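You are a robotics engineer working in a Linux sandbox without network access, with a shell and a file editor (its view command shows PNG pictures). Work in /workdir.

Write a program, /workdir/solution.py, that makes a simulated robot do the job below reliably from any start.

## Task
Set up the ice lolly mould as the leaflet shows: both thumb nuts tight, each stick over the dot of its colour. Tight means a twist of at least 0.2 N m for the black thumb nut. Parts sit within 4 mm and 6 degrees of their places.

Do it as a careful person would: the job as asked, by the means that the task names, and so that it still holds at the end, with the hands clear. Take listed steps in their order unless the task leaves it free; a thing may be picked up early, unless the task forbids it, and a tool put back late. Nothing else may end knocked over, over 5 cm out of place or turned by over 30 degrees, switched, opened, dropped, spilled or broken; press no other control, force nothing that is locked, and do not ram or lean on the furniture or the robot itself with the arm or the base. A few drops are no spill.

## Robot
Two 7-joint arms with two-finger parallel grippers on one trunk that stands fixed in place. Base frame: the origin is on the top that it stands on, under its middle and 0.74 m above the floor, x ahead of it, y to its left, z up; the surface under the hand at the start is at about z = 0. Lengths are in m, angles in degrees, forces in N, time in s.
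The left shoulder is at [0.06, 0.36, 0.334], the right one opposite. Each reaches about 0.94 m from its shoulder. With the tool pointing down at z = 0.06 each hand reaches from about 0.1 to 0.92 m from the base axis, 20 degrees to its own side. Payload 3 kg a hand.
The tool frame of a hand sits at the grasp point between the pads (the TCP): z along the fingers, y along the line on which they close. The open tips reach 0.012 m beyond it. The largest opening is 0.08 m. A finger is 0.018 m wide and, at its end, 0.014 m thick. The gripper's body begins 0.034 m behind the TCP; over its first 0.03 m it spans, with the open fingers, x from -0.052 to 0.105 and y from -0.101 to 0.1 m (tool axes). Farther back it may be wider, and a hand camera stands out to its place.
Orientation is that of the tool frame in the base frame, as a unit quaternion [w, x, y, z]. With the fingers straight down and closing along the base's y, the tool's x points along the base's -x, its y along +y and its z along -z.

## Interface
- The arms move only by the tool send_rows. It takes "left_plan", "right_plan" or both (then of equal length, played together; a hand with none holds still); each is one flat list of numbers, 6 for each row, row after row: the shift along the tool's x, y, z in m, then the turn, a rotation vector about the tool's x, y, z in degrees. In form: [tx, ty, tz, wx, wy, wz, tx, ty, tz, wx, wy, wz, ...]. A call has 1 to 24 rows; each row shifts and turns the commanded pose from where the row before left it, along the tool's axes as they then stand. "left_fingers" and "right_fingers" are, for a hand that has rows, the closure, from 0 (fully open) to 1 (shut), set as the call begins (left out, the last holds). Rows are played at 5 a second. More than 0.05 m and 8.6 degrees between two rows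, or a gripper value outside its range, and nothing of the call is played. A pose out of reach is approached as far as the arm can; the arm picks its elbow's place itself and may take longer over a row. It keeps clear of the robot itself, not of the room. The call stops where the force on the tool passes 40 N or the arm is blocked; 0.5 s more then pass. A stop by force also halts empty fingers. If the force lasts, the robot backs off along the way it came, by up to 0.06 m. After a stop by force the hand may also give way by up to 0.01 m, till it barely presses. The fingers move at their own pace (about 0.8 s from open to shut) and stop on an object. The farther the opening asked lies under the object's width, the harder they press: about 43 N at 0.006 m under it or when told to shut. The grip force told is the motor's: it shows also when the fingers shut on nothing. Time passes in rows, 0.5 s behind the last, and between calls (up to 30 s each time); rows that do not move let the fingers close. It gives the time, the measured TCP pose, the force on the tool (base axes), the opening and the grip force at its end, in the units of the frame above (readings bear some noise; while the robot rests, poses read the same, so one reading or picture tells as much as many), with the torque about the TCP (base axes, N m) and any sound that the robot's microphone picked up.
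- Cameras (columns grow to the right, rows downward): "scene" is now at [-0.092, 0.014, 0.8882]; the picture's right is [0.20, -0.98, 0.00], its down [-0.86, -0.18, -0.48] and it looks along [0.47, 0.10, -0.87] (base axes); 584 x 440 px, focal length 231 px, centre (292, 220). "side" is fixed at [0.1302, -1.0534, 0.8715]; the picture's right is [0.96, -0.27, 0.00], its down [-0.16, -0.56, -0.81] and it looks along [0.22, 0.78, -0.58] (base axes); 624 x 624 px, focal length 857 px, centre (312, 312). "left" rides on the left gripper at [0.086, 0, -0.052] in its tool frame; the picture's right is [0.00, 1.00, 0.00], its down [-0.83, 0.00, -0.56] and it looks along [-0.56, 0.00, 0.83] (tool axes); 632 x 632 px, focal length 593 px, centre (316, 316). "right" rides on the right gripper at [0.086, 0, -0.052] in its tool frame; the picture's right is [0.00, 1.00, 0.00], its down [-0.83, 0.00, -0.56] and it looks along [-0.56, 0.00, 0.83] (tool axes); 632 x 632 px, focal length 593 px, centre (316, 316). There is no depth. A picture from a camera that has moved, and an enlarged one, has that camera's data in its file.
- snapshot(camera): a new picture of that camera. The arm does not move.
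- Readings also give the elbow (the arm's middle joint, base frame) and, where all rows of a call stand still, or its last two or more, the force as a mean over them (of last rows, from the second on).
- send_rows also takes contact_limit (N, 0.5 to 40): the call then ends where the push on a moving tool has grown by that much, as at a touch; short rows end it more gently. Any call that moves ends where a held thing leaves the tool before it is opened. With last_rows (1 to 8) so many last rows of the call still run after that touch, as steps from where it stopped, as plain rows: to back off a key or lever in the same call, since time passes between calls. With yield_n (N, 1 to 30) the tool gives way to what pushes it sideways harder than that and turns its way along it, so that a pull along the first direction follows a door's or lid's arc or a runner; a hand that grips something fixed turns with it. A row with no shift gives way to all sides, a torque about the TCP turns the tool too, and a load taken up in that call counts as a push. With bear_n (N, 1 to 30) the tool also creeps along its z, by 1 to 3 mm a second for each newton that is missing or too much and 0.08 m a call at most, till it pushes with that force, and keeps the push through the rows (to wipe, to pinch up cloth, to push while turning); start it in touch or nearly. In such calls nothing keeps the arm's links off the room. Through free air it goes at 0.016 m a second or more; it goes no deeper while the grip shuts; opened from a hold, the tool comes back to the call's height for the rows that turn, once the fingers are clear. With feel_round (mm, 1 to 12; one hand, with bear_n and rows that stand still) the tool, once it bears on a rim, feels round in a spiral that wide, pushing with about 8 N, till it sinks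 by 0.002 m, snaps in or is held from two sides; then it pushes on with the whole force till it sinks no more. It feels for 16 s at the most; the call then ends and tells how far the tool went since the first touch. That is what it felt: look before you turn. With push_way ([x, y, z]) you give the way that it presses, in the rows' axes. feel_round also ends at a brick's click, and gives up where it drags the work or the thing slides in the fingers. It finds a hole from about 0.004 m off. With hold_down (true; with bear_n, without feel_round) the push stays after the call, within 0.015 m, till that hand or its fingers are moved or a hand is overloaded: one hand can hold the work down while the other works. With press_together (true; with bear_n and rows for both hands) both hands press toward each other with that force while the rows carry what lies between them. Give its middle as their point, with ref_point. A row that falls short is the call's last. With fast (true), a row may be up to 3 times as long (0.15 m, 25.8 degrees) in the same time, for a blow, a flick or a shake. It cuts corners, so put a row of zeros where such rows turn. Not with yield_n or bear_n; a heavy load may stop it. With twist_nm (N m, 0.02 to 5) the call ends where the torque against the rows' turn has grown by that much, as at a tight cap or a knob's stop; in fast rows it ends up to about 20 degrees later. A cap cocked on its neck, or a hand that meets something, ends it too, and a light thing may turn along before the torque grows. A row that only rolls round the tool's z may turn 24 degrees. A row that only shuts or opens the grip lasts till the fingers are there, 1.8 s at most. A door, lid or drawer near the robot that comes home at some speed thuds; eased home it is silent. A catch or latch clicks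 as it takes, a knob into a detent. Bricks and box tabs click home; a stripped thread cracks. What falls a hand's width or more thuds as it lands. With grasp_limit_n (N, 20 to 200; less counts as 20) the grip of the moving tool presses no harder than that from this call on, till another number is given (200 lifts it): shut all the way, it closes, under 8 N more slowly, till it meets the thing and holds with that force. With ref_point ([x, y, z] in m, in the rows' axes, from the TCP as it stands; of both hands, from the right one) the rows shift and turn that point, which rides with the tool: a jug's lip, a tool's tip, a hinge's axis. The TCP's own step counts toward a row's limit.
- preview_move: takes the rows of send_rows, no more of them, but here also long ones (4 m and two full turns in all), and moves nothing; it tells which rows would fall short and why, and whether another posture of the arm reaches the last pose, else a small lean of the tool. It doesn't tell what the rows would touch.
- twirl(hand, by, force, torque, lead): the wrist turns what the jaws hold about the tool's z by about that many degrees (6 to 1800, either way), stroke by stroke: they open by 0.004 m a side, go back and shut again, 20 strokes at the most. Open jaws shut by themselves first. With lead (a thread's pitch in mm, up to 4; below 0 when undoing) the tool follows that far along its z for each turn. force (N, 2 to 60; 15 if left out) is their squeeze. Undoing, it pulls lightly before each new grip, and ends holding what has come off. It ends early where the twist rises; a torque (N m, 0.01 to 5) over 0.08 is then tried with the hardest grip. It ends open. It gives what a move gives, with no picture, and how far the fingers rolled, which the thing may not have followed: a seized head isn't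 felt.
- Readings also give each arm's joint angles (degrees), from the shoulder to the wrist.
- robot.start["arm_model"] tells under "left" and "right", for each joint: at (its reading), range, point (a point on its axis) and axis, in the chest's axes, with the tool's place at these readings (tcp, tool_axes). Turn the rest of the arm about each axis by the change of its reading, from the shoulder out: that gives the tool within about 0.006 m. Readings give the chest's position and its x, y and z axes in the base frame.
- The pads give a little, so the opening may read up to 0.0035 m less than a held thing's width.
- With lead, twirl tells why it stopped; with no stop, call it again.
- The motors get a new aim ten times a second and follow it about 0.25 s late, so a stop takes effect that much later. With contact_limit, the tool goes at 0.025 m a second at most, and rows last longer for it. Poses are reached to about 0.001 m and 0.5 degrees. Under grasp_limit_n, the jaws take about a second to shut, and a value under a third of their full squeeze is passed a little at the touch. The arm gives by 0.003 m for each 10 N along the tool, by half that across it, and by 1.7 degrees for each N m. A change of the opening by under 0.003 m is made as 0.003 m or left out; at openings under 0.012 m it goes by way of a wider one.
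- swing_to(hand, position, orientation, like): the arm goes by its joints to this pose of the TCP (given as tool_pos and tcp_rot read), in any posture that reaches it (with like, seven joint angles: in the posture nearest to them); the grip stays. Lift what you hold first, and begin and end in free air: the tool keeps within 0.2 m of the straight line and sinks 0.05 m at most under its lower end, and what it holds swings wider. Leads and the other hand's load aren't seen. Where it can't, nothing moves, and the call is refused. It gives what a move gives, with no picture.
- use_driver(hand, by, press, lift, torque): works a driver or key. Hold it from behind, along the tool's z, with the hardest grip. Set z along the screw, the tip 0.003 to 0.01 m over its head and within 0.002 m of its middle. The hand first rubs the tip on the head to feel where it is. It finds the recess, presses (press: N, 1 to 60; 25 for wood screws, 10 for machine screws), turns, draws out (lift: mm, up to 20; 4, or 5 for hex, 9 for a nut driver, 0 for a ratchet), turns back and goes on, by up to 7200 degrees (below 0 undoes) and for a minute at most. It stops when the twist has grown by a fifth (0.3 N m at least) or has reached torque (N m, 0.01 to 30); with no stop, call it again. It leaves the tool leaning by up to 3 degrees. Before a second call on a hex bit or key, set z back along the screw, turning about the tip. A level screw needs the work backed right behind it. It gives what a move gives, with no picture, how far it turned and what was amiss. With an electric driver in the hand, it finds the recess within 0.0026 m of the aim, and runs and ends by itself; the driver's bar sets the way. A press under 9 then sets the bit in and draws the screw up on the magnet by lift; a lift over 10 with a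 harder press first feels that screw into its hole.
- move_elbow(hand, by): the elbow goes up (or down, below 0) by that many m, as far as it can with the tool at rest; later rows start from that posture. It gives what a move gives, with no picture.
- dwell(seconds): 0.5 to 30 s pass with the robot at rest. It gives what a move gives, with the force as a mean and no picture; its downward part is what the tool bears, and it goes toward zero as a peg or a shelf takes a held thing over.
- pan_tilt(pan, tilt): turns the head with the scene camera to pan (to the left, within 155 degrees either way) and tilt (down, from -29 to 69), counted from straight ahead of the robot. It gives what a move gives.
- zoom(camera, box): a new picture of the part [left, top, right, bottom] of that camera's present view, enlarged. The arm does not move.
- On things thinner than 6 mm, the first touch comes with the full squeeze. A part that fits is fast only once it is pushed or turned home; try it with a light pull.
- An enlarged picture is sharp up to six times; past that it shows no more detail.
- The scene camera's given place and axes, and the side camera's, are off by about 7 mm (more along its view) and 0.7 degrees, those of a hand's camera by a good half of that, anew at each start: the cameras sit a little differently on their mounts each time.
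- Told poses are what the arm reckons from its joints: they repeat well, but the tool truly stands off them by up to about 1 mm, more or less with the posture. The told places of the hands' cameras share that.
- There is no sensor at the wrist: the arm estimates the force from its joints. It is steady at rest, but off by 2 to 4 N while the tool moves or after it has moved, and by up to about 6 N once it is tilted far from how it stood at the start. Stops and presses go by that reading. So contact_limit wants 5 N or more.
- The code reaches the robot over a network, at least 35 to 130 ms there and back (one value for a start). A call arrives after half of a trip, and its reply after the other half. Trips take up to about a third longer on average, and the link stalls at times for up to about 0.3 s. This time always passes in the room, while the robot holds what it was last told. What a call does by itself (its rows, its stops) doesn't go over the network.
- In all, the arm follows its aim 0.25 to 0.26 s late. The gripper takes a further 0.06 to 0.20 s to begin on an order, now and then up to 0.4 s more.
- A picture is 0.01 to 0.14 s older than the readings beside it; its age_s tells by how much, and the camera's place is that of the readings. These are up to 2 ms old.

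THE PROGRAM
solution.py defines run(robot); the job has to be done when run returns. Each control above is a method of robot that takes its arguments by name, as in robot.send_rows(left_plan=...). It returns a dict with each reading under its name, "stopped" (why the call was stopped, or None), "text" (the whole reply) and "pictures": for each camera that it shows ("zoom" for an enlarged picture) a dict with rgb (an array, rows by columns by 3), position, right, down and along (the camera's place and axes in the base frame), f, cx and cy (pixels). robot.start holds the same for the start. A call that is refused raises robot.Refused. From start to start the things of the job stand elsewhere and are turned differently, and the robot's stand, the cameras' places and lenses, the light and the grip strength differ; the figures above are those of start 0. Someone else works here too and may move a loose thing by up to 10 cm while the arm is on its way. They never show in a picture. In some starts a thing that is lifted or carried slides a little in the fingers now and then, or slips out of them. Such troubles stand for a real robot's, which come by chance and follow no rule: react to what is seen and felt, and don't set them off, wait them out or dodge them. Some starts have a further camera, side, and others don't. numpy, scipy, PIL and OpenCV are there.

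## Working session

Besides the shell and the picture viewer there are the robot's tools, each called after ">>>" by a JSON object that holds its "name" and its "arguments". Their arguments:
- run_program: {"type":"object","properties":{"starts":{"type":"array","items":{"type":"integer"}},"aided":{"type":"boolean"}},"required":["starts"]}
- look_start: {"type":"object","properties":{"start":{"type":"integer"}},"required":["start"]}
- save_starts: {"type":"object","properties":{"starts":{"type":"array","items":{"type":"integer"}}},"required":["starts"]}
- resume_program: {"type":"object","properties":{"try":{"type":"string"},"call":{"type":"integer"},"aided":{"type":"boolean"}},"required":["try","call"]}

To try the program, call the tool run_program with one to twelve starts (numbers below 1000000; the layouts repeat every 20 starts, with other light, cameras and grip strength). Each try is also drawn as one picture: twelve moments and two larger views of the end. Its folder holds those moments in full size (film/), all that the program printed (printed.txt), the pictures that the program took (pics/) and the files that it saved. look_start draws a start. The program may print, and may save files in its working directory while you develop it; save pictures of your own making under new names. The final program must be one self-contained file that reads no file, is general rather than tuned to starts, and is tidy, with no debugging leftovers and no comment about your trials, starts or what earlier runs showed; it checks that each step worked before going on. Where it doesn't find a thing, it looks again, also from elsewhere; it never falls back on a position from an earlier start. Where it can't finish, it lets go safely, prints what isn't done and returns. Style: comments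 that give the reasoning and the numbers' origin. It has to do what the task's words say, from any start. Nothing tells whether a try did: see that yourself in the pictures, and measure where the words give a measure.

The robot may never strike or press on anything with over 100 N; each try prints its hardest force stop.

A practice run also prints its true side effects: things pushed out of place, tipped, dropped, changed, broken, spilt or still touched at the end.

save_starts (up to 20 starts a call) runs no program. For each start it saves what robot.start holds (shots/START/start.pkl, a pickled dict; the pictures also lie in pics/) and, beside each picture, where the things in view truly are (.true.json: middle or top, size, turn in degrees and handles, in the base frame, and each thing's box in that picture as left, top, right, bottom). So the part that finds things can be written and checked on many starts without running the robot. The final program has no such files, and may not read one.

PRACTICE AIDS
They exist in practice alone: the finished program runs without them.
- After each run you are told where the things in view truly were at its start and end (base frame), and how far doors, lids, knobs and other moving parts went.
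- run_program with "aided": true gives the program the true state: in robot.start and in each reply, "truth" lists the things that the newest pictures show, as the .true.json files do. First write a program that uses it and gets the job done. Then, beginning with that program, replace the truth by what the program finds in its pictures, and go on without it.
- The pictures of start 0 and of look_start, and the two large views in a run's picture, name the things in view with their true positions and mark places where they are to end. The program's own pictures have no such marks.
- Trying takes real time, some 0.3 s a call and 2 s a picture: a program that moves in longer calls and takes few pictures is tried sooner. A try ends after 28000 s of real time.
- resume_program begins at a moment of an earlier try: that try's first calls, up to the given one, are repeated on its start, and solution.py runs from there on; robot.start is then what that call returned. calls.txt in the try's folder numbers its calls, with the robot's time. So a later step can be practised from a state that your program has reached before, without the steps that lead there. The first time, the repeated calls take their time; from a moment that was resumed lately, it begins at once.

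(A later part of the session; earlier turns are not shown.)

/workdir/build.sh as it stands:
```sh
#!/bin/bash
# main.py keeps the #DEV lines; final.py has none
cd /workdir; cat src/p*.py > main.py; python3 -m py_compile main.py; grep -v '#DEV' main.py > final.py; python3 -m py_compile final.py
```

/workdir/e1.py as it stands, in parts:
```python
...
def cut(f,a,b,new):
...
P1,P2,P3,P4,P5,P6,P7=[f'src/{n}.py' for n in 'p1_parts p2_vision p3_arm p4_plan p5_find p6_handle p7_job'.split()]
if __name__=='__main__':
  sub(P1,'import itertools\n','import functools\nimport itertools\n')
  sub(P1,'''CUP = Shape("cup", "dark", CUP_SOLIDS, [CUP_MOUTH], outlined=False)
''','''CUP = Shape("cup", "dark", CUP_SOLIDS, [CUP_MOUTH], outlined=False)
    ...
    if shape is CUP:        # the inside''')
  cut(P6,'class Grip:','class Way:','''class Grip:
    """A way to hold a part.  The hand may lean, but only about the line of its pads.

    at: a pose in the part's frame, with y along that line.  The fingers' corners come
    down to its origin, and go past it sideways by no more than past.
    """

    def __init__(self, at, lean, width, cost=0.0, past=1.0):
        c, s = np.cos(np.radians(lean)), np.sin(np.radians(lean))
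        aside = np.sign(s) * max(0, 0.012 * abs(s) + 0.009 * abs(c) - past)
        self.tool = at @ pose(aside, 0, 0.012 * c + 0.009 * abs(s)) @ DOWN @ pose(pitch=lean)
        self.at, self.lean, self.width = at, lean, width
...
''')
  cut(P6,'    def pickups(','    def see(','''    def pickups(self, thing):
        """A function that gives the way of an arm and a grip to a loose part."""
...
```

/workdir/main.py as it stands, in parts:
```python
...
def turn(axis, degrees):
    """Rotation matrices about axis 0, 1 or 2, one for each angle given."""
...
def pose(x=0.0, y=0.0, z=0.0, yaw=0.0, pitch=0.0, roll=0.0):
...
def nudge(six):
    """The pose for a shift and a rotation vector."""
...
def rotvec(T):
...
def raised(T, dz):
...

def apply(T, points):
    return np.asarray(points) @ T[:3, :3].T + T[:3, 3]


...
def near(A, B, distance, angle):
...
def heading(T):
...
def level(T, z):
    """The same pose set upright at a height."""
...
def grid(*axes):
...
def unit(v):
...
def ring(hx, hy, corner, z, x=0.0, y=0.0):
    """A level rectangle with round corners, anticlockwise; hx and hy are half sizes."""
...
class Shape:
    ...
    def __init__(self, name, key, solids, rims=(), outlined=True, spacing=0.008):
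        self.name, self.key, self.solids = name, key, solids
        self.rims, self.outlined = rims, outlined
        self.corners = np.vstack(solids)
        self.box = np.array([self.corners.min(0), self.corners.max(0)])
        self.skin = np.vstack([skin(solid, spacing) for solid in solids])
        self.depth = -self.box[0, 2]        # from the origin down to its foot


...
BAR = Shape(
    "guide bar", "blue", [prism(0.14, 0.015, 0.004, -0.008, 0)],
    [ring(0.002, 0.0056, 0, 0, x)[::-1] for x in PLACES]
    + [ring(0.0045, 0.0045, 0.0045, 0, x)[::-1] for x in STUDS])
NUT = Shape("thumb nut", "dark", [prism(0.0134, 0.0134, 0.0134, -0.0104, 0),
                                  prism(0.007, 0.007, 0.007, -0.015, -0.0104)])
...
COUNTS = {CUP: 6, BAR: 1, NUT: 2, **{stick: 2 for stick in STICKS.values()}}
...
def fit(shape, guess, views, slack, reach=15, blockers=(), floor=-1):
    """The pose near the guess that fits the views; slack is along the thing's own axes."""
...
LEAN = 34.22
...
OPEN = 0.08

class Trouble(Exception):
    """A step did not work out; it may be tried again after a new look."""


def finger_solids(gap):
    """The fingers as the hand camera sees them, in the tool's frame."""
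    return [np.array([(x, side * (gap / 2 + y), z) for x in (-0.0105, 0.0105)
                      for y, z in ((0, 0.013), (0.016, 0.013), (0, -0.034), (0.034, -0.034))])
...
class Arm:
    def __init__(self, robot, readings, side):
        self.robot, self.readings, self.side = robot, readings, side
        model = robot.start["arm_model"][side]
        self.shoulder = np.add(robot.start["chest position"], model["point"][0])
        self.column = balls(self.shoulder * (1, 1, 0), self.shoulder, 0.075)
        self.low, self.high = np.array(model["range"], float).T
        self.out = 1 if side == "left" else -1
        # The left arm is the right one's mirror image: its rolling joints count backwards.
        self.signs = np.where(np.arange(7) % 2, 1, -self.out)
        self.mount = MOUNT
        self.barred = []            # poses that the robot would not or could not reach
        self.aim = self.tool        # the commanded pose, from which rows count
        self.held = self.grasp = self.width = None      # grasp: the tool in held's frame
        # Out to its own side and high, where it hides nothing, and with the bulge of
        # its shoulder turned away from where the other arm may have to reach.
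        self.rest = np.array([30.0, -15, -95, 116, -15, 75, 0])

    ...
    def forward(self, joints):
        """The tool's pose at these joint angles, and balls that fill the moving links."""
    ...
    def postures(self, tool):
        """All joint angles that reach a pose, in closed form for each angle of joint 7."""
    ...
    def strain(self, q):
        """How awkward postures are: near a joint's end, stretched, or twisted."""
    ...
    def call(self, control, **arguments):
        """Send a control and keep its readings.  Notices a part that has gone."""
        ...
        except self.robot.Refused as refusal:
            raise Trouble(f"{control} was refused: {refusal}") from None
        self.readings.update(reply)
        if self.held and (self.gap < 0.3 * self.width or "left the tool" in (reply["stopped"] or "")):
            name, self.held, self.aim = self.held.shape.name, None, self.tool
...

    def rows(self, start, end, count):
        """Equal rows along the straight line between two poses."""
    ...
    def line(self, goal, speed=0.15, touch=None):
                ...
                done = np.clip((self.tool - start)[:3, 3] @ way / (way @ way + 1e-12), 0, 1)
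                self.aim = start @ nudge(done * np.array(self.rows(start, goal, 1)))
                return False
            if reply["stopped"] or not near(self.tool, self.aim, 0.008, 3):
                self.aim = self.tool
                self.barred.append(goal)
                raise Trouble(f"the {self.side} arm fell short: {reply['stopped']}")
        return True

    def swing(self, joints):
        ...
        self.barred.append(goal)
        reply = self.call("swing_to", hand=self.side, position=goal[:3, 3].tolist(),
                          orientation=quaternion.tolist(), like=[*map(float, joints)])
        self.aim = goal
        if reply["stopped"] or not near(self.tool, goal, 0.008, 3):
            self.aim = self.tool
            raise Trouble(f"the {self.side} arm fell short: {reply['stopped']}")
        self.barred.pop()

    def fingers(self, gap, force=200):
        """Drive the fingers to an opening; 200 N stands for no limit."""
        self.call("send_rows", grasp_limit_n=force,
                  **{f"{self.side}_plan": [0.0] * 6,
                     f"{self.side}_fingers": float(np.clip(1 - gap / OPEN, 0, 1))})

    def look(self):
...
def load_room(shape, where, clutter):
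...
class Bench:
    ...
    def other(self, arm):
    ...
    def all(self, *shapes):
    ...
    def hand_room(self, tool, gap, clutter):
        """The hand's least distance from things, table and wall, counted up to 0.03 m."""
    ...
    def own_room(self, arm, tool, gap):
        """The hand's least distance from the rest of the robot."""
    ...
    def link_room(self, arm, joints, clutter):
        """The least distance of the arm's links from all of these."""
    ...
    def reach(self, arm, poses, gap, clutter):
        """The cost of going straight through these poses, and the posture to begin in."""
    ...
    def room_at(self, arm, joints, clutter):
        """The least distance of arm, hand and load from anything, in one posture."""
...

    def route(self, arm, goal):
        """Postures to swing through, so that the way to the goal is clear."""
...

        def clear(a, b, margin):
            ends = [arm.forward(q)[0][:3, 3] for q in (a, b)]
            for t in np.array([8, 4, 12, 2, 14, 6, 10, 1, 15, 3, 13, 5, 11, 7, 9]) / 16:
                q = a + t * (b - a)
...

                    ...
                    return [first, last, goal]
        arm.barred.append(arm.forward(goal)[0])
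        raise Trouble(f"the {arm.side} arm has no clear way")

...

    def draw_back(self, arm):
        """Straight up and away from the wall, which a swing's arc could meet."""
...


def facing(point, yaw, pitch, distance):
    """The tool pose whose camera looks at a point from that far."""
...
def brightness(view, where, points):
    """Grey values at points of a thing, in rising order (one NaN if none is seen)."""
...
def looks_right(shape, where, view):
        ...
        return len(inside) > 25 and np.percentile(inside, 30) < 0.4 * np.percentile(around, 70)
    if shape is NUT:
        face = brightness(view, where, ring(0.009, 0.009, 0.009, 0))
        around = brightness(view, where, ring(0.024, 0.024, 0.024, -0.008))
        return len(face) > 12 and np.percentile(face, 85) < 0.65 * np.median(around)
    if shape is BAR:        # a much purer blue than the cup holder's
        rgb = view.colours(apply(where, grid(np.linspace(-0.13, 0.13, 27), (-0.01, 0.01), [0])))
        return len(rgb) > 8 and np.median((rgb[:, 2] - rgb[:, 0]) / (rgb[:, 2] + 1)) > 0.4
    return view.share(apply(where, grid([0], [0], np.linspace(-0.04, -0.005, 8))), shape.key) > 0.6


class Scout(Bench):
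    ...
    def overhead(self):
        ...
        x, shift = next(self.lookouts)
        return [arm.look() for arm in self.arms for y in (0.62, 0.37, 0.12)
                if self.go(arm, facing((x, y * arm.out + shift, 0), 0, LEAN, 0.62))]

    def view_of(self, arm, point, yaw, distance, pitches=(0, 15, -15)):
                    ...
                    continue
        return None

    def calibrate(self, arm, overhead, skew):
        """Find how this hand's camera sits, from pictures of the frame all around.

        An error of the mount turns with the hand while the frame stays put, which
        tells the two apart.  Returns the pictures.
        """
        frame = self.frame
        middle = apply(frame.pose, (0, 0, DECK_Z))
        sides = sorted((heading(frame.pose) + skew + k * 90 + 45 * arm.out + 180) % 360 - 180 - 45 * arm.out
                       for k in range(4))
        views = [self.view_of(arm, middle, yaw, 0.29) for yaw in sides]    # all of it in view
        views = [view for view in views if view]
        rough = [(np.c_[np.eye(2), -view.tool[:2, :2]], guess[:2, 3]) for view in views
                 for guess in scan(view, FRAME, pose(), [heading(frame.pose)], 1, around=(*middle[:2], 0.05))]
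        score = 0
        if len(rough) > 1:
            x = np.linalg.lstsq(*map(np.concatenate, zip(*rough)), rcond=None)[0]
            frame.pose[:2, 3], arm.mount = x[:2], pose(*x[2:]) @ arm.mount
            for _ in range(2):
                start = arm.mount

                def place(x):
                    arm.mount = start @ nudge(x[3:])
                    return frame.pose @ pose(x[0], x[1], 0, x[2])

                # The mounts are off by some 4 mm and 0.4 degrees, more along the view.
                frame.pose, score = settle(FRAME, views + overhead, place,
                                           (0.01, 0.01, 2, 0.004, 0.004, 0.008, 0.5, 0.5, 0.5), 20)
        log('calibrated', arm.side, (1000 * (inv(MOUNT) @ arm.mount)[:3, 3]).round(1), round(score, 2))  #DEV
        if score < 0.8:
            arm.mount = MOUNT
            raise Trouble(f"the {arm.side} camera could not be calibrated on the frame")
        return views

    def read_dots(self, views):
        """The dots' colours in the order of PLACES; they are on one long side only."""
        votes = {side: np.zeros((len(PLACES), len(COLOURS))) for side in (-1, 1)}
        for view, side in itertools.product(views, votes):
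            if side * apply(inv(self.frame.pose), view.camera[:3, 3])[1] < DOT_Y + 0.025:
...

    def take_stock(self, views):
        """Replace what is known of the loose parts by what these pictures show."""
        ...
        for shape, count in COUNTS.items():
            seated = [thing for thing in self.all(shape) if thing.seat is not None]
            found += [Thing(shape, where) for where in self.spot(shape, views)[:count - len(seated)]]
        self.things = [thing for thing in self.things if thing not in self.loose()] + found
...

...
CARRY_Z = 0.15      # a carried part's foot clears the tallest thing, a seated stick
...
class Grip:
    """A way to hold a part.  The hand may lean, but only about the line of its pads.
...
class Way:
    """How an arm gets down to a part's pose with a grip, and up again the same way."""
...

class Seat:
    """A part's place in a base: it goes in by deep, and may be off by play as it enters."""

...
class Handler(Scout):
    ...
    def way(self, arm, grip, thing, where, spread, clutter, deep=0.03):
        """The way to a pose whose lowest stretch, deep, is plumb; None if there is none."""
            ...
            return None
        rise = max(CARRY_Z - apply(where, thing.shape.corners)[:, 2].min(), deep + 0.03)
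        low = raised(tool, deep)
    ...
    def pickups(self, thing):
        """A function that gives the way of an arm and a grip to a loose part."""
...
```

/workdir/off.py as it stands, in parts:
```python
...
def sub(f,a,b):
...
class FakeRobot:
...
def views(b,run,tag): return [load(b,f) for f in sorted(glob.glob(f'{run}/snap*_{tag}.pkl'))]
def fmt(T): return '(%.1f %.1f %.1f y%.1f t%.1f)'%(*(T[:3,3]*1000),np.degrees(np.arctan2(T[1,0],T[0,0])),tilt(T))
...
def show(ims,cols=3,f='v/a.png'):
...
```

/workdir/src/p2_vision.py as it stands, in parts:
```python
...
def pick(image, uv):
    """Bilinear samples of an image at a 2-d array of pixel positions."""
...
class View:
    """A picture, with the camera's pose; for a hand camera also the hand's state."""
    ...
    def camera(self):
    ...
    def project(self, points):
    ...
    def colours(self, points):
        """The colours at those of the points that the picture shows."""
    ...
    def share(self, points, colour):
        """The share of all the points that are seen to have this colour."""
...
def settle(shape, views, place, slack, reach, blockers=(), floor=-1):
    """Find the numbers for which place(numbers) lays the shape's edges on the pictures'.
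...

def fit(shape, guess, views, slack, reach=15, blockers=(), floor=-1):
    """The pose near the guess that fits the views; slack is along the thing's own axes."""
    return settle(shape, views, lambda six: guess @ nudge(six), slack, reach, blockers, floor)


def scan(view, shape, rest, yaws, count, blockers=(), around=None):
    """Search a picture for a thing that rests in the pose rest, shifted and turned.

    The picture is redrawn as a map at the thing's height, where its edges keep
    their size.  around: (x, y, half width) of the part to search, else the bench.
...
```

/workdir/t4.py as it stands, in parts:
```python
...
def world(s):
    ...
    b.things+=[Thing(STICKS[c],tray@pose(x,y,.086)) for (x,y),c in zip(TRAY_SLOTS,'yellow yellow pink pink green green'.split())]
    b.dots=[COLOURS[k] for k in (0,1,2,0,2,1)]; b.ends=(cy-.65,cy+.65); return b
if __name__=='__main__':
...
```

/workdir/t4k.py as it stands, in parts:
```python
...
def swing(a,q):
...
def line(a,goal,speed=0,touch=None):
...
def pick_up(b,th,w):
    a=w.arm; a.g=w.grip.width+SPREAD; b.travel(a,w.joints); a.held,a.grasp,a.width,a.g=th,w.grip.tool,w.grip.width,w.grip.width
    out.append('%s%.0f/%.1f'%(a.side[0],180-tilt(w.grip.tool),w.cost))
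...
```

```bash
cd /workdir && export OMP_NUM_THREADS=1 && cat > e2.py <<'E'
from e1 import *
sub(P1,'''def apply(T, points):''','''def above(tool, height):
    """The tool raised in the plane of its pads, so that what lies between them stays so."""
    return pose(*height * unit((0, 0, 1) - tool[2, 1] * tool[:3, 1])) @ tool


def blend(A, B, t):
    """The pose at a share t of the straight way between two poses."""
    return pose(*t * (B - A)[:3, 3]) @ A @ nudge(np.r_[0, 0, 0, t * rotvec(inv(A) @ B)])


def apply(T, points):''')
cut(P2,'def fit(','def scan(','''def fit(shape, guess, views, slack, reach=15, blockers=(), floor=-1):
    """The pose near the guess that fits the views.  slack: x, y, z and the turns about
    them, in level axes that are headed like the thing."""
    axes = level(guess, guess[2, 3])
    rest = inv(axes) @ guess
    return settle(shape, views, lambda six: axes @ nudge(six) @ rest, slack, reach, blockers, floor)


''')
sub(P3,'''        self.held = self.grasp = self.width = None      # grasp: the tool in held's frame
''','''        self.held = self.grip = None
        self.grasp = None           # the tool in the held part's frame, as last measured
''')
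sub(P3,'0.3 * self.width','0.3 * self.grip.width')
sub(P3,'''                self.aim = start @ nudge(done * np.array(self.rows(start, goal, 1)))''','''                self.aim = blend(start, goal, done)''')
sub(P3,'''class Trouble(Exception):
    """A step did not work out; it may be tried again after a new look."""
''','''class Trouble(Exception):
    """A step did not work out; it may be tried again after a new look."""


class Refusal(Trouble):
    """The robot would not begin a move."""
''')
sub(P3,'raise Trouble(f"{control} was refused','raise Refusal(f"{control} was refused')
cut(P3,'        self.barred.append(goal)\n        reply = self.call("swing_to"','    def fingers(','''        reply = self.call("swing_to", hand=self.side, position=goal[:3, 3].tolist(),
                          orientation=quaternion.tolist(), like=[*map(float, joints)])
        self.aim = goal
        self.check(reply, goal)

    def check(self, reply, goal):
        """Make sure that the tool has followed its aim; if not, that goal is not tried again."""
        if reply["stopped"] or not near(self.tool, self.aim, 0.008, 3):
            self.aim = self.tool
            self.barred.append(goal)
            raise Trouble(f"the {self.side} arm fell short: {reply['stopped']}")

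''')
sub(P3,'''            if reply["stopped"] or not near(self.tool, self.aim, 0.008, 3):
                self.aim = self.tool
                self.barred.append(goal)
                raise Trouble(f"the {self.side} arm fell short: {reply['stopped']}")
        return True''','''            self.check(reply, goal)
        return True''')
sub(P4,'def route(self, arm, goal):','def route(self, arm, goal, refused):')
sub(P4,'''            ends = [arm.forward(q)[0][:3, 3] for q in (a, b)]
''','''            if any(np.abs(np.r_[a, b] - swing).max() < 12 for swing in refused):
                return False
            ends = [arm.forward(q)[0][:3, 3] for q in (a, b)]
''')
cut(P4,'        arm.barred.append(arm.forward(goal)[0])','    def draw_back(','''        return None

    def stand_off(self, arm, joints):
        """A posture like this one, 0.045 m or more from the mast and the other arm.
        Closer than that, swing_to may find no way, while straight moves still do."""
        tool, clutter = arm.forward(joints)[0], self.clutter()
        best, most = joints, self.own_room(arm, tool, arm.gap)
        for yaw in range(0, 360, 30) if most < 0.045 else ():
            aside = pose(*turn(2, yaw) @ (0.06, 0, 0.02)) @ tool
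            q = min(arm.postures(aside), key=lambda q: norm(q - joints), default=joints)
            room = self.own_room(arm, aside, arm.gap)
            if (room > most and np.abs(q - joints).max() < 25 and arm.strain(q) < 10
                    and self.room_at(arm, q, clutter) > 0.008):
                best, most = q, room
        return best

    def travel(self, arm, joints):
        """Swing to a posture, after the other arm has made room."""
        idle = self.other(arm)
        if np.abs(idle.joints - idle.rest)[:4].max() > 15 and joints is not arm.rest:
            self.travel(idle, idle.rest)
        here, refused = arm.joints, []
        start, goal = self.stand_off(arm, here), self.stand_off(arm, joints)
        if start is not here:
            arm.line(arm.forward(start)[0])
        while len(refused) < 5 and (route := self.route(arm, goal, refused)):
            try:
                for posture in route:
                    arm.swing(posture)
                if goal is not joints:
                    arm.line(arm.forward(joints)[0])
                return
            except Refusal:
                refused.append(np.r_[arm.joints, posture])
        arm.barred.append(arm.forward(joints)[0])
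        raise Refusal(f"the {arm.side} arm has no clear way")

    def look_from(self, arm, tools):
        """A picture from the best of some tool poses, each given with a cost; or None."""
        clutter = self.clutter()
        options = [(extra, *self.reach(arm, [tool], OPEN, clutter)) for extra, tool in tools]
        for _, cost, joints in sorted(options, key=lambda entry: entry[0] + entry[1])[:2]:
            if np.isfinite(cost) and self.room_at(arm, joints, clutter) > 0.005:
                with contextlib.suppress(Refusal):
                    self.travel(arm, joints)
                    return arm.look()
        return None

''')
sub(P1,'import functools\n','import contextlib\nimport functools\n')
cut(P5,'        return [arm.look() for arm in self.arms for y','    def calibrate(','''        views = [self.look_from(arm, [(0, facing((x, y * arm.out + shift, 0), 0, LEAN, 0.62))])
                 for arm in self.arms for y in (0.62, 0.37, 0.12)]
        return [view for view in views if view]

    def view_of(self, arm, point, yaw, distance, pitches=(0, 15, -15)):
        """A picture of a point from about this side, or None if the arm can't get there."""
        return self.look_from(arm, [(abs(off) / 50 + abs(pitch - pitches[0]) / 15,
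                                     facing(point, yaw + off, pitch, distance))
                                    for off in (0, -25, 25) for pitch in pitches])

''')
cut(P5,'    if shape is NUT:\n        face','    return view.share(apply(where, grid([0], [0]','''    if shape is NUT:
        face = brightness(view, where, ring(0.009, 0.009, 0.009, -0.005))
        around = brightness(view, pose(*apply(where, shape.middle)), ring(0.026, 0.026, 0.026, 0))
        return len(face) > 12 and np.percentile(face, 75) < 0.65 * np.median(around)
    if shape is BAR:        # a much purer blue than the cup holder's
        rgb = view.colours(apply(where, grid(np.linspace(-0.13, 0.13, 27), (-0.01, 0.01), [-0.004])))
        return len(rgb) > 8 and np.median((rgb[:, 2] - rgb[:, 0]) / (rgb[:, 2] + 1)) > 0.4
''')
sub(P1,'''        self.skin = np''','''        self.middle = self.box.mean(0)
        self.skin = np''')
sub(P5,'''    def take_stock(''','''    def seated(self, *shapes):
        return [thing for thing in self.all(*shapes or COUNTS) if thing.seat is not None]

    def take_stock(''')
sub(P5,'''            seated = [thing for thing in self.all(shape) if thing.seat is not None]
''','')
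sub(P5,'count - len(seated)]]','count - len(self.seated(shape))]]')

cut(P6,'class Way:','class Seat:','''class Way:
    """How an arm gets down to a part's pose with a grip, and up again the same way."""

    def __init__(self, cost, arm, grip, where, low, top, joints):
        self.cost, self.arm, self.grip, self.where = cost, arm, grip, where
        self.low = low                          # the tool where the plumb stretch begins
        self.top, self.joints = top, joints     # the tool and the posture at the upper end
        self.short = 0.0                        # how far over its seat the part is let go


''')
cut(P6,'        rise = max(CARRY_Z','    def pickups(','''        low, gap = above(tool, deep), grip.width + spread
        plumb = [low, above(tool, 0.015), tool]
        if self.reach(arm, plumb, gap, clutter)[1] is None:
            return None
        rise = max(CARRY_Z - apply(where, thing.shape.corners)[:, 2].min() - deep, 0.03)
        # Backing off along the fingers keeps the part in the camera's view.  Near its own
        # foot, the arm may only be able to rise if it also goes outward or leans the hand.
        outward = pose(*0.07 * unit(tool[:2, 3] - arm.shoulder[:2]), rise) @ low
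        tops = (low @ pose(z=rise / tool[2, 2]), raised(low, rise), outward,
                outward @ pose(pitch=20), outward @ pose(pitch=-20))
        for extra, top in enumerate(tops):
            between = [blend(top, low, t) for t in (0, 0.33, 0.67)]
            if min(load_room(thing.shape, T @ inv(grip.tool), clutter) for T in between) > 0.004:
                cost, joints = self.reach(arm, between + plumb, gap, clutter)
                if joints is not None:
                    return Way(cost + grip.cost + extra, arm, grip, where, low, top, joints)
        return None

''')
E
python3 e2.py && ./build.sh && sed -i 's/a.held,a.grasp,a.width,a.g=th,w.grip.tool,w.grip.width,w.grip.width/a.held,a.grasp,a.grip,a.g=th,w.grip.tool,w.grip,w.grip.width/' t4k.py && sed -i 's/b.ends=(cy-.65,cy+.65);/b.ends=(cy-.65,cy+.65); b.wall=.634 if s==16 else .685;/' t4.py && (python3 t4k.py 0 2 4 6 8 10 12 14 16 18 > a.txt 2>&1 & python3 t4k.py 1 3 5 7 9 11 13 15 17 19 > b.txt 2>&1; wait); cat a.txt b.txt | sort -n | awk -F'|' '{print $1,"|",$3,"|",$4,"|",substr($NF,length($NF)-15)}'; grep -o '\[[^]]*\]' a.txt b.txt | uniq -c
```

```text
0  |  l0/0.7+1.4  |  l0/0.2+0.6 Tl0.2 l25/1.7+2.5 Tr0.2  | .3 58 swings 25s
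1  |  r0/1.0+4.2  |  r30/2.9+3.1 Tl3.2 r25/5.3+1.8 Tl0.0  | .6 60 swings 26s
2  |  l0/0.5+1.3  |  l0/0.0+0.0 Tl0.0 r0/0.7+0.0 Tr0.3  | .1 64 swings 21s
3  |  l0/1.5+0.6  |  l0/0.4+0.2 Tr0.0 l0/0.0+3.0 Tr32.5  | .1 53 swings 17s
4  |  r0/2.8+2.7  |  l0/0.6+0.0 Tl0.2 l10/2.9+0.7 Tl3.1  | .0 67 swings 30s
5  |  r0/2.8+1.0  |  l10/0.7+1.0 Tr0.2 r0/1.0+1.4 Tr20.9  | .0 57 swings 37s
6  |  l0/0.5+2.3  |  l0/0.0+0.0 Tl0.0 r0/0.1+0.9 Tr3.9  | .1 64 swings 33s
7  |  r0/1.8+1.0  |  l0/0.0+0.0 Tl0.2 l0/0.1+1.4 Tr0.2  | .0 60 swings 14s
8  |  l15/1.0+2.7  |  l0/0.0+0.1 Tr0.0 r0/0.6+0.3 Tr1.3  | .0 56 swings 30s
9  |  r0/2.4+1.6  |  l0/0.4+0.0 Tl0.5 l10/4.4+0.7 Tr0.1  | .7 65 swings 23s
10  |  r0/1.2+1.0  |  l0/0.0+1.0 Tl6.5 r0/1.4+0.0 Tr0.2  | .0 49 swings 26s
11  |  r0/1.4+1.0  |  l10/1.0+0.7 Tl7.4 l25/3.1+1.7 Tl0.0  | .2 59 swings 22s
12  |  l0/0.6+1.7  |  l0/0.0+0.0 Tl0.1 r0/0.8+0.5 Tr2.1  | .6 69 swings 29s
13  |  l0/2.4+0.5  |  l0/0.0+0.0 Tr0.2 l0/0.0+0.6 Tl1.3  | .0 69 swings 23s
14  |  r0/3.4+1.4  |  l0/0.1+0.0 Tl0.2 l0/2.0+0.0 Tl0.0  | .4 63 swings 21s
15  |  r0/1.1+1.4  |  l25/3.2+1.7 Tl0.0 [no loose thumb nut was found] [no loose thumb nut was found] [no loose thumb nut was found] [no loose thumb nut was found] 34 swings 16s | d] 34 swings 16s
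16  |  r0/1.1+1.7  |  r20/4.1+1.3 Tl5.2 [no hand gets at the thumb nut] [no hand gets at the thumb nut] [no hand gets at the thumb nut] [no hand gets at the thumb nut] 37 swings 53s | t] 37 swings 53s
17  |  |  | d] 12 swings 14s
18  |  r30/6.3+4.3  |  l10/3.6+0.7 Tl0.2 l0/0.3+4.4 Tl34.2  | .9 61 swings 36s
19  |  r0/1.1+1.0  |  l10/0.7+1.3 Tr1.1 r10/1.4+0.7 Tr0.3  | .7 52 swings 44s
      4 a.txt:[no hand gets at the thumb nut]
      4 b.txt:[no loose thumb nut was found]
      4 b.txt:[no loose cup was found]
```

```bash
cd /workdir && export OMP_NUM_THREADS=1 && cat > t1.py <<'E'
from t4 import *
b=world(16); b.things=[t for t in b.things if t.shape not in (CUP,BAR)]; n,n2=b.all(NUT); b.things.remove(n2); print(fmt(n.pose))
cl=b.clutter(but=[n])
for a in b.arms:
  for g in GRIPS[NUT]:
    tool=n.pose@g.tool; gap=.042
    c1=b.reach(a,[tool],gap,cl)
    if c1[1] is not None:
        c2=b.reach(a,[above(tool,.03),tool],gap,cl)[0]; w=b.way(a,g,n,n.pose,SPREAD,cl)
        print(a.side,round(heading(g.at)),g.lean,round(c1[0],1),c1[1].round(),round(c2,1),w and round(w.cost,1),round(b.own_room(a,tool,gap),3))
print(a.low,a.high)
E
python3 t1.py
```

```text
(191.0 -477.0 35.0 y-100.0 t0.0)
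right -150 0 5.6 [ -68.   12.    4.  169. -133.    1.  -41.] inf None 0.023
right -135 0 4.9 [ -68.   12.    4.  169. -133.    1.  -56.] inf None 0.035
right 60 25 7.8 [-156.   78.   71.  169.  -87.   90.   50.] inf None 0.004
[-164.  -99. -164.    6. -164.  -33. -209.] [164.  99. 164. 174. 164. 179. 119.]
```

```bash
cd /workdir && export OMP_NUM_THREADS=1 && cat > t1.py <<'E'
from t4 import *
b=world(16); b.things=[t for t in b.things if t.shape not in (CUP,BAR)]; n,n2=b.all(NUT); b.things.remove(n2); print(fmt(n.pose),fmt(b.all(TRAY)[0].pose))
cl=b.clutter(but=[n]); a=b.arms[1]
leans=(-25,-10,0,10,25,40,50,60,70)
print('dir ',*['%12d'%l for l in leans])
for yaw in range(0,360,15):
    o=[]
    for lean in leans:
        g=Grip(pose(0,0,-.013,yaw),lean,.026,0,.012); tool=pose(*n.pose[:3,3])@g.tool
        Q=a.postures(tool); Q=Q[((Q>a.low+5)&(Q<a.high-1)).all(1)]
        o.append('%s%s %9s'%('H' if b.hand_room(tool,.042,cl)<.0004 else ' ','O' if b.own_room(a,tool,.042)<0 else ' ','%d/%d'%tuple(Q[Q[:,3].argmin()][[3,5]]) if len(Q) else '-'))
    print('%4d'%np.degrees(np.arctan2(-tool[1,2],-tool[0,2])),*o)
E
python3 t1.py
```

```text
(191.0 -477.0 35.0 y-100.0 t0.0) (259.6 -570.4 20.0 y-100.0 t0.0)
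dir           -25          -10            0           10           25           40           50           60           70
   0  O    171/10  O     168/5       163/-2      157/-12      148/-26 H    161/121 H    154/129 H    147/132 H    140/136
  14  O     166/1  O     166/2  O    163/-2      158/-10 H    150/-23 H    164/113 H    157/122 H    150/132 H    143/139
  29  O    162/-5  O    164/-1  O    163/-2 HO    160/-8 HO   153/-18 H     168/86 H    162/104 H    155/129 H    148/143
  45  O   158/-11  O    162/-4 HO    163/-2 HO    162/-5 HO   157/-14 HO   149/-25 HO    167/84 HO   161/114 HO   154/136
  59  O   154/-16 HO    160/-7 HO    163/-2 HO    164/-2 HO    160/-8 HO   154/-18 HO   148/-25 HO    166/86 HO   160/116
  75 H    151/-21 HO    159/-9 HO    163/-2 HO     165/0 HO    165/-1 HO   159/-10 HO   154/-17 HO   148/-26 HO    166/91
  90 H    149/-25 H    158/-11 HO    163/-2 HO     167/3 HO     169/6  O    164/-1  O    159/-9  O   153/-18 HO   147/-27
 105 H    147/-27 H    157/-12 H     163/-2  O     168/6  O         -  O     170/7  O    164/-1 HO   158/-11 HO   152/-20
 119 H     169/86      156/-13       163/-2        169/8  O         -  O         -  O     168/5 HO    162/-5 HO   155/-16
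 135 H     168/88 H    156/-14 H     163/-2 H      170/9  O         -  O         -  O     171/9 HO    163/-2 HO   156/-13
 150 H     169/75 H    156/-14 H     163/-2 H      170/8  O         -  O         -  O     170/7 HO    163/-3 HO   155/-14
 165 H     170/75 H    156/-13 H     163/-2 HO     169/7  O         -  O    172/11  O     166/1 HO    160/-8 HO   153/-18
 180 H    148/-26 H    157/-12 H     163/-2 HO     167/4  O     171/9  O     167/2  O    161/-6 HO   155/-15 HO   149/-24
-165 H    150/-23 H    158/-10 HO    163/-2 HO     166/1  O     166/1  O    161/-6  O   156/-14 HO   150/-22 HO    168/87
-149 HO   153/-18 HO    160/-8  O    163/-2  O    164/-1  O    162/-5  O   156/-14  O   151/-22 HO    168/84 HO   163/103
-135 HO   156/-13 HO    161/-5 HO    163/-2  O    162/-4  O   158/-11  O   151/-22  O    169/87 HO   163/116 HO   157/123
-120 HO    160/-8 HO    163/-2 HO    163/-2 HO    160/-7  O   154/-16  O    170/76       164/95 H    157/123 H    150/140
-105 HO    164/-1 HO     165/0 HO    163/-2 HO    159/-9 H    151/-21 H     166/89 H    159/121 H    152/140 H    145/143
 -90 HO     169/6 HO     167/3 HO    163/-2 H    158/-11 H    149/-25 H    162/103 H    155/130 H    148/131 H    141/136
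 -75  O         -  O     168/6 HO    163/-2 HO   157/-12 H    147/-27 H    160/110 H    152/126 H    145/131 H    138/133
 -59  O         -  O     169/8  O    163/-2  O   156/-13 H     169/86 H    158/116 H    151/118 H    144/123 H    137/128
 -45  O         -  O     170/9  O    163/-2  O   156/-14       168/88 H    158/111 H    150/117 H    143/119 H    137/122
 -30  O         -  O     170/8  O    163/-2  O   156/-14       169/75 H    158/115 H    150/119 H    143/123 H    137/125
 -14  O         -  O     169/7  O    163/-2  O   156/-13       170/75 H    159/110 H    152/120 H    144/127 H    138/131
```

```bash
cd /workdir && ls shots/16/pics; python3 -c "
import cv2,glob
for n in ('side','scene'):
    i=cv2.imread(f'shots/16/pics/000_{n}.png')
    if i is not None: cv2.imwrite('v/a.png',cv2.resize(i,None,fx=1.5,fy=1.5)); break"
```

```text
000_left.json
000_left.png
000_left.true.json
000_right.json
000_right.png
000_right.true.json
000_scene.json
000_scene.png
000_scene.true.json
000_side.json
000_side.png
000_side.true.json
```

View /workdir/v/a.png

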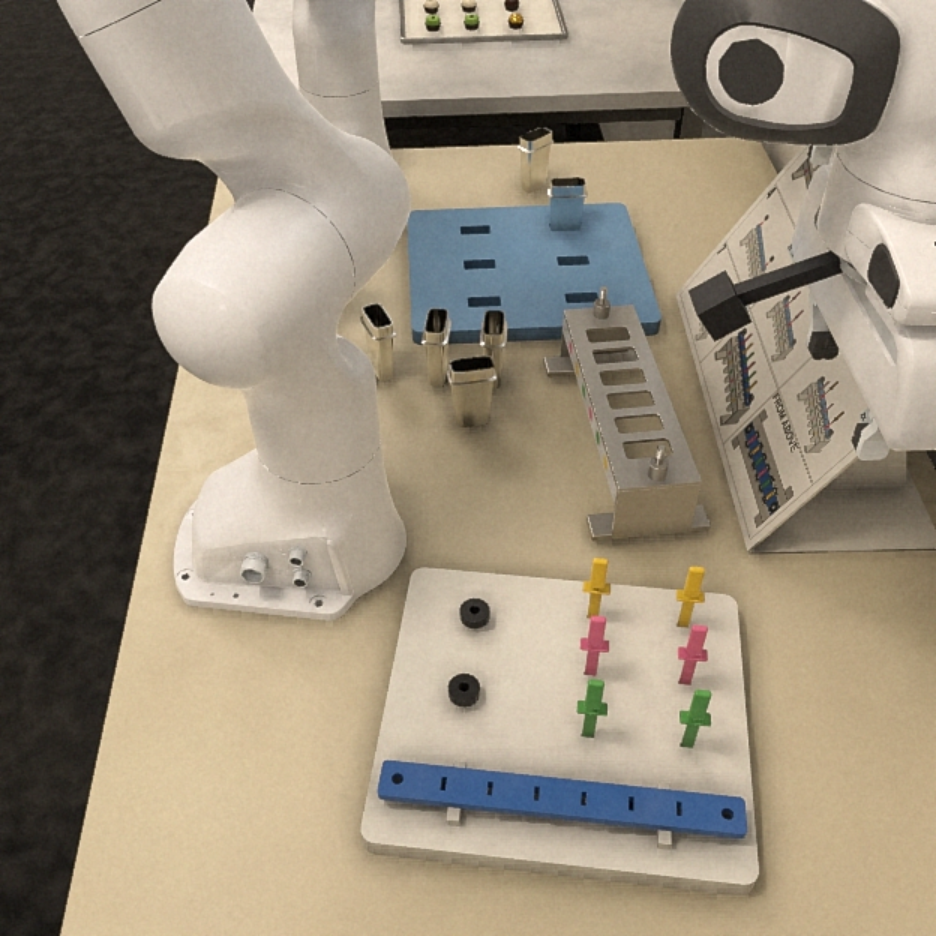

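```bash
cd /workdir && export OMP_NUM_THREADS=1 && cat > t1.py <<'E'
from t4 import *
b=world(16); b.things=[t for t in b.things if t.shape not in (CUP,BAR)]; n,n2=b.all(NUT); b.things.remove(n2)
cl=b.clutter(but=[n]); a=b.arms[1]
for yaw,lean in [(y,l) for l in (45,50,55) for y in range(230,256,5)]+[(y,l) for l in (25,30,35) for y in range(305,350,10)]+[(y,l) for l in (-10,-20) for y in (115,120,125)]+[(y,l) for l in (10,20) for y in (0,10)]:
    g=Grip(pose(0,0,-.011,yaw),lean,.026,0,.012); tool=pose(*n.pose[:3,3])@g.tool; o=[]
    for T in (tool,raised(tool,.03),tool@pose(z=-.04)):
        Q=a.postures(T); s=a.strain(Q); q=Q[s.argmin()]
        o+=['%.1f'%s.min(),q.round().astype(int) if T is tool and np.isfinite(s.min()) else '','L%.0f'%(1000*b.link_room(a,q,cl)) if np.isfinite(s.min()) else '']
    print(yaw,lean,'H%.0f O%.0f'%(1000*b.hand_room(tool,.042,cl),1000*b.own_room(a,tool,.042)),*o)
E
python3 t1.py
```

```text
230 45 H4 O-10 inf   inf   inf  
235 45 H4 O-6 3.6 [ 25  57 -71 169  89  97 -14] L94 inf   3.2  L126
240 45 H4 O-1 3.0 [  6  25 -62 169  72  65 -11] L92 inf   2.7  L118
245 45 H0 O5 2.5 [-16  15 -43 169  60  54  -6] L90 3.4  L104 2.3  L110
250 45 H0 O12 2.1 [-45  11 -17 169  50  48  -2] L81 2.9  L95 1.8  L104
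255 45 H0 O20 1.8 [-42  11 -18 168  47  48  -2] L71 2.5  L87 1.4  L94
230 50 H4 O-9 2.9 [ -7  25 -56 169  74  69 -11] L98 inf   2.7  L124
235 50 H4 O-4 2.3 [-34  15 -32 169  63  56  -6] L98 3.5  L116 2.2  L124
240 50 H4 O1 1.9 [-42  14 -24 168  57  54  -5] L95 2.9  L107 1.6  L124
245 50 H0 O8 1.6 [-48  14 -17 167  52  53  -4] L90 2.4  L99 1.2  L113
250 50 H0 O15 1.3 [-45  14 -19 166  49  54  -4] L80 2.1  L92 0.9  L102
255 50 H0 O23 1.0 [-51  14 -13 165  43  53  -2] L69 1.7  L83 0.6  L92
230 55 H-0 O-8 1.8 [-54  16 -19 168  61  58  -6] L86 3.0  L116 1.6  L109
235 55 H-0 O-3 1.5 [-49  17 -22 166  59  59  -6] L86 2.5  L109 1.1  L109
240 55 H-0 O3 1.2 [-53  17 -17 165  53  58  -5] L86 2.0  L110 0.8  L109
245 55 H-0 O10 0.9 [-57  17 -12 164  49  57  -4] L86 1.6  L100 0.5  L109
250 55 H-0 O18 0.7 [-53  17 -14 163  46  58  -4] L80 1.2  L90 0.3  L102
255 55 H-0 O26 0.5 [-57  17  -9 163  41  57  -2] L69 0.9  L79 0.2  L91
305 25 H0 O0 inf   inf   3.5  L179
315 25 H1 O3 inf   inf   3.4  L179
325 25 H3 O2 inf   inf   3.4  L152
335 25 H4 O0 inf   inf   3.5  L122
345 25 H4 O4 inf   inf   5.5  L179
305 30 H0 O8 2.6 [ 62  72 -73 166  80  89 -44] L39 3.1  L140 2.4  L147
315 30 H0 O11 2.5 [ 67  76 -72 166  81  90 -50] L34 3.1  L128 2.3  L136
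325 30 H0 O10 2.5 [ 72  80 -70 166  81  92 -56] L32 3.0  L112 2.3  L120
335 30 H0 O8 2.6 [ 78  84 -69 166  83  93 -62] L34 3.1  L97 2.4  L103
345 30 H0 O10 2.8 [ 80  78 -68 167  80  84 -66] L33 3.4  L145 2.6  L89
305 35 H0 O17 1.9 [ 59  76 -72 163  78  96 -46] L30 2.2  L58 1.4  L57
315 35 H0 O20 1.8 [ 65  82 -71 162  78  98 -52] L24 2.1  L54 1.6  L57
325 35 H0 O19 1.8 [ 68  79 -70 162  76  93 -56] L23 2.2  L52 1.7  L55
335 35 H0 O16 1.8 [ 75  84 -69 163  78  95 -62] L24 2.2  L54 1.7  L56
345 35 H0 O17 1.9 [ 79  82 -68 164  77  90 -66] L25 2.4  L54 1.8  L58
115 -10 H0 O41 inf   inf   inf  
120 -10 H4 O42 inf   inf   inf  
125 -10 H4 O43 inf   inf   inf  
115 -20 H0 O51 inf   inf   inf  
120 -20 H0 O52 inf   inf   inf  
125 -20 H0 O53 inf   inf   inf  
0 10 H4 O10 inf   inf   inf  
10 10 H4 O6 inf   inf   inf  
0 20 H4 O14 inf   inf   inf  
10 20 H4 O21 inf   inf   inf  
```

```bash
cd /workdir && export OMP_NUM_THREADS=1 && cat > t1.py <<'E'
from t4 import *
b=world(16); v=View(b.robot.start['pictures']['side'])
def back(u,w,z):
    r=v.camera[:3,:3]@np.r_[(np.array([u,w])/1.5-v.centre)/v.f,1]; e=v.camera[:3,3]; return (e+r*(z-e[2])/r[2]).round(3)
print(back(474,610,.035),'nut')
for p in [(177,597,0),(340,619,0),(405,550,0),(195,515,.085),(335,535,.085)]: print(back(*p))
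print([fmt(t.pose) for t in b.all(*STICKS.values())])
b=Job(FakeRobot('runs/017_start1')); V=views(b,'runs/017_start1','survey'); ims=[]
for v in V:
    if v.arm and v.tool[2,3]>.45 and abs(v.tool[1,3])>.2:
        P=grid(np.arange(.3,-.1,-.001),np.sign(v.tool[1,3])*np.arange(.2,.6,.001),[0]).reshape(400,-1,3)
        i=pick(v.rgb,v.project(P)).astype('u1').copy(); i[::50]=255; i[:,::50]=255; ims.append(i)
show(ims,4)
E
python3 t1.py
```

```text
[ 0.199 -0.472  0.035] nut
[-0.074 -0.411  0.   ]
[ 0.078 -0.447  0.   ]
[ 0.14  -0.369 -0.   ]
[-0.045 -0.387  0.085]
[ 0.081 -0.42   0.085]
['(295.8 -480.3 106.0 y-100.0 t0.0)', '(374.6 -494.2 106.0 y-100.0 t0.0)', '(285.4 -539.4 106.0 y-100.0 t0.0)', '(364.2 -553.3 106.0 y-100.0 t0.0)', '(275.0 -598.5 106.0 y-100.0 t0.0)', '(353.8 -612.4 106.0 y-100.0 t0.0)']
```

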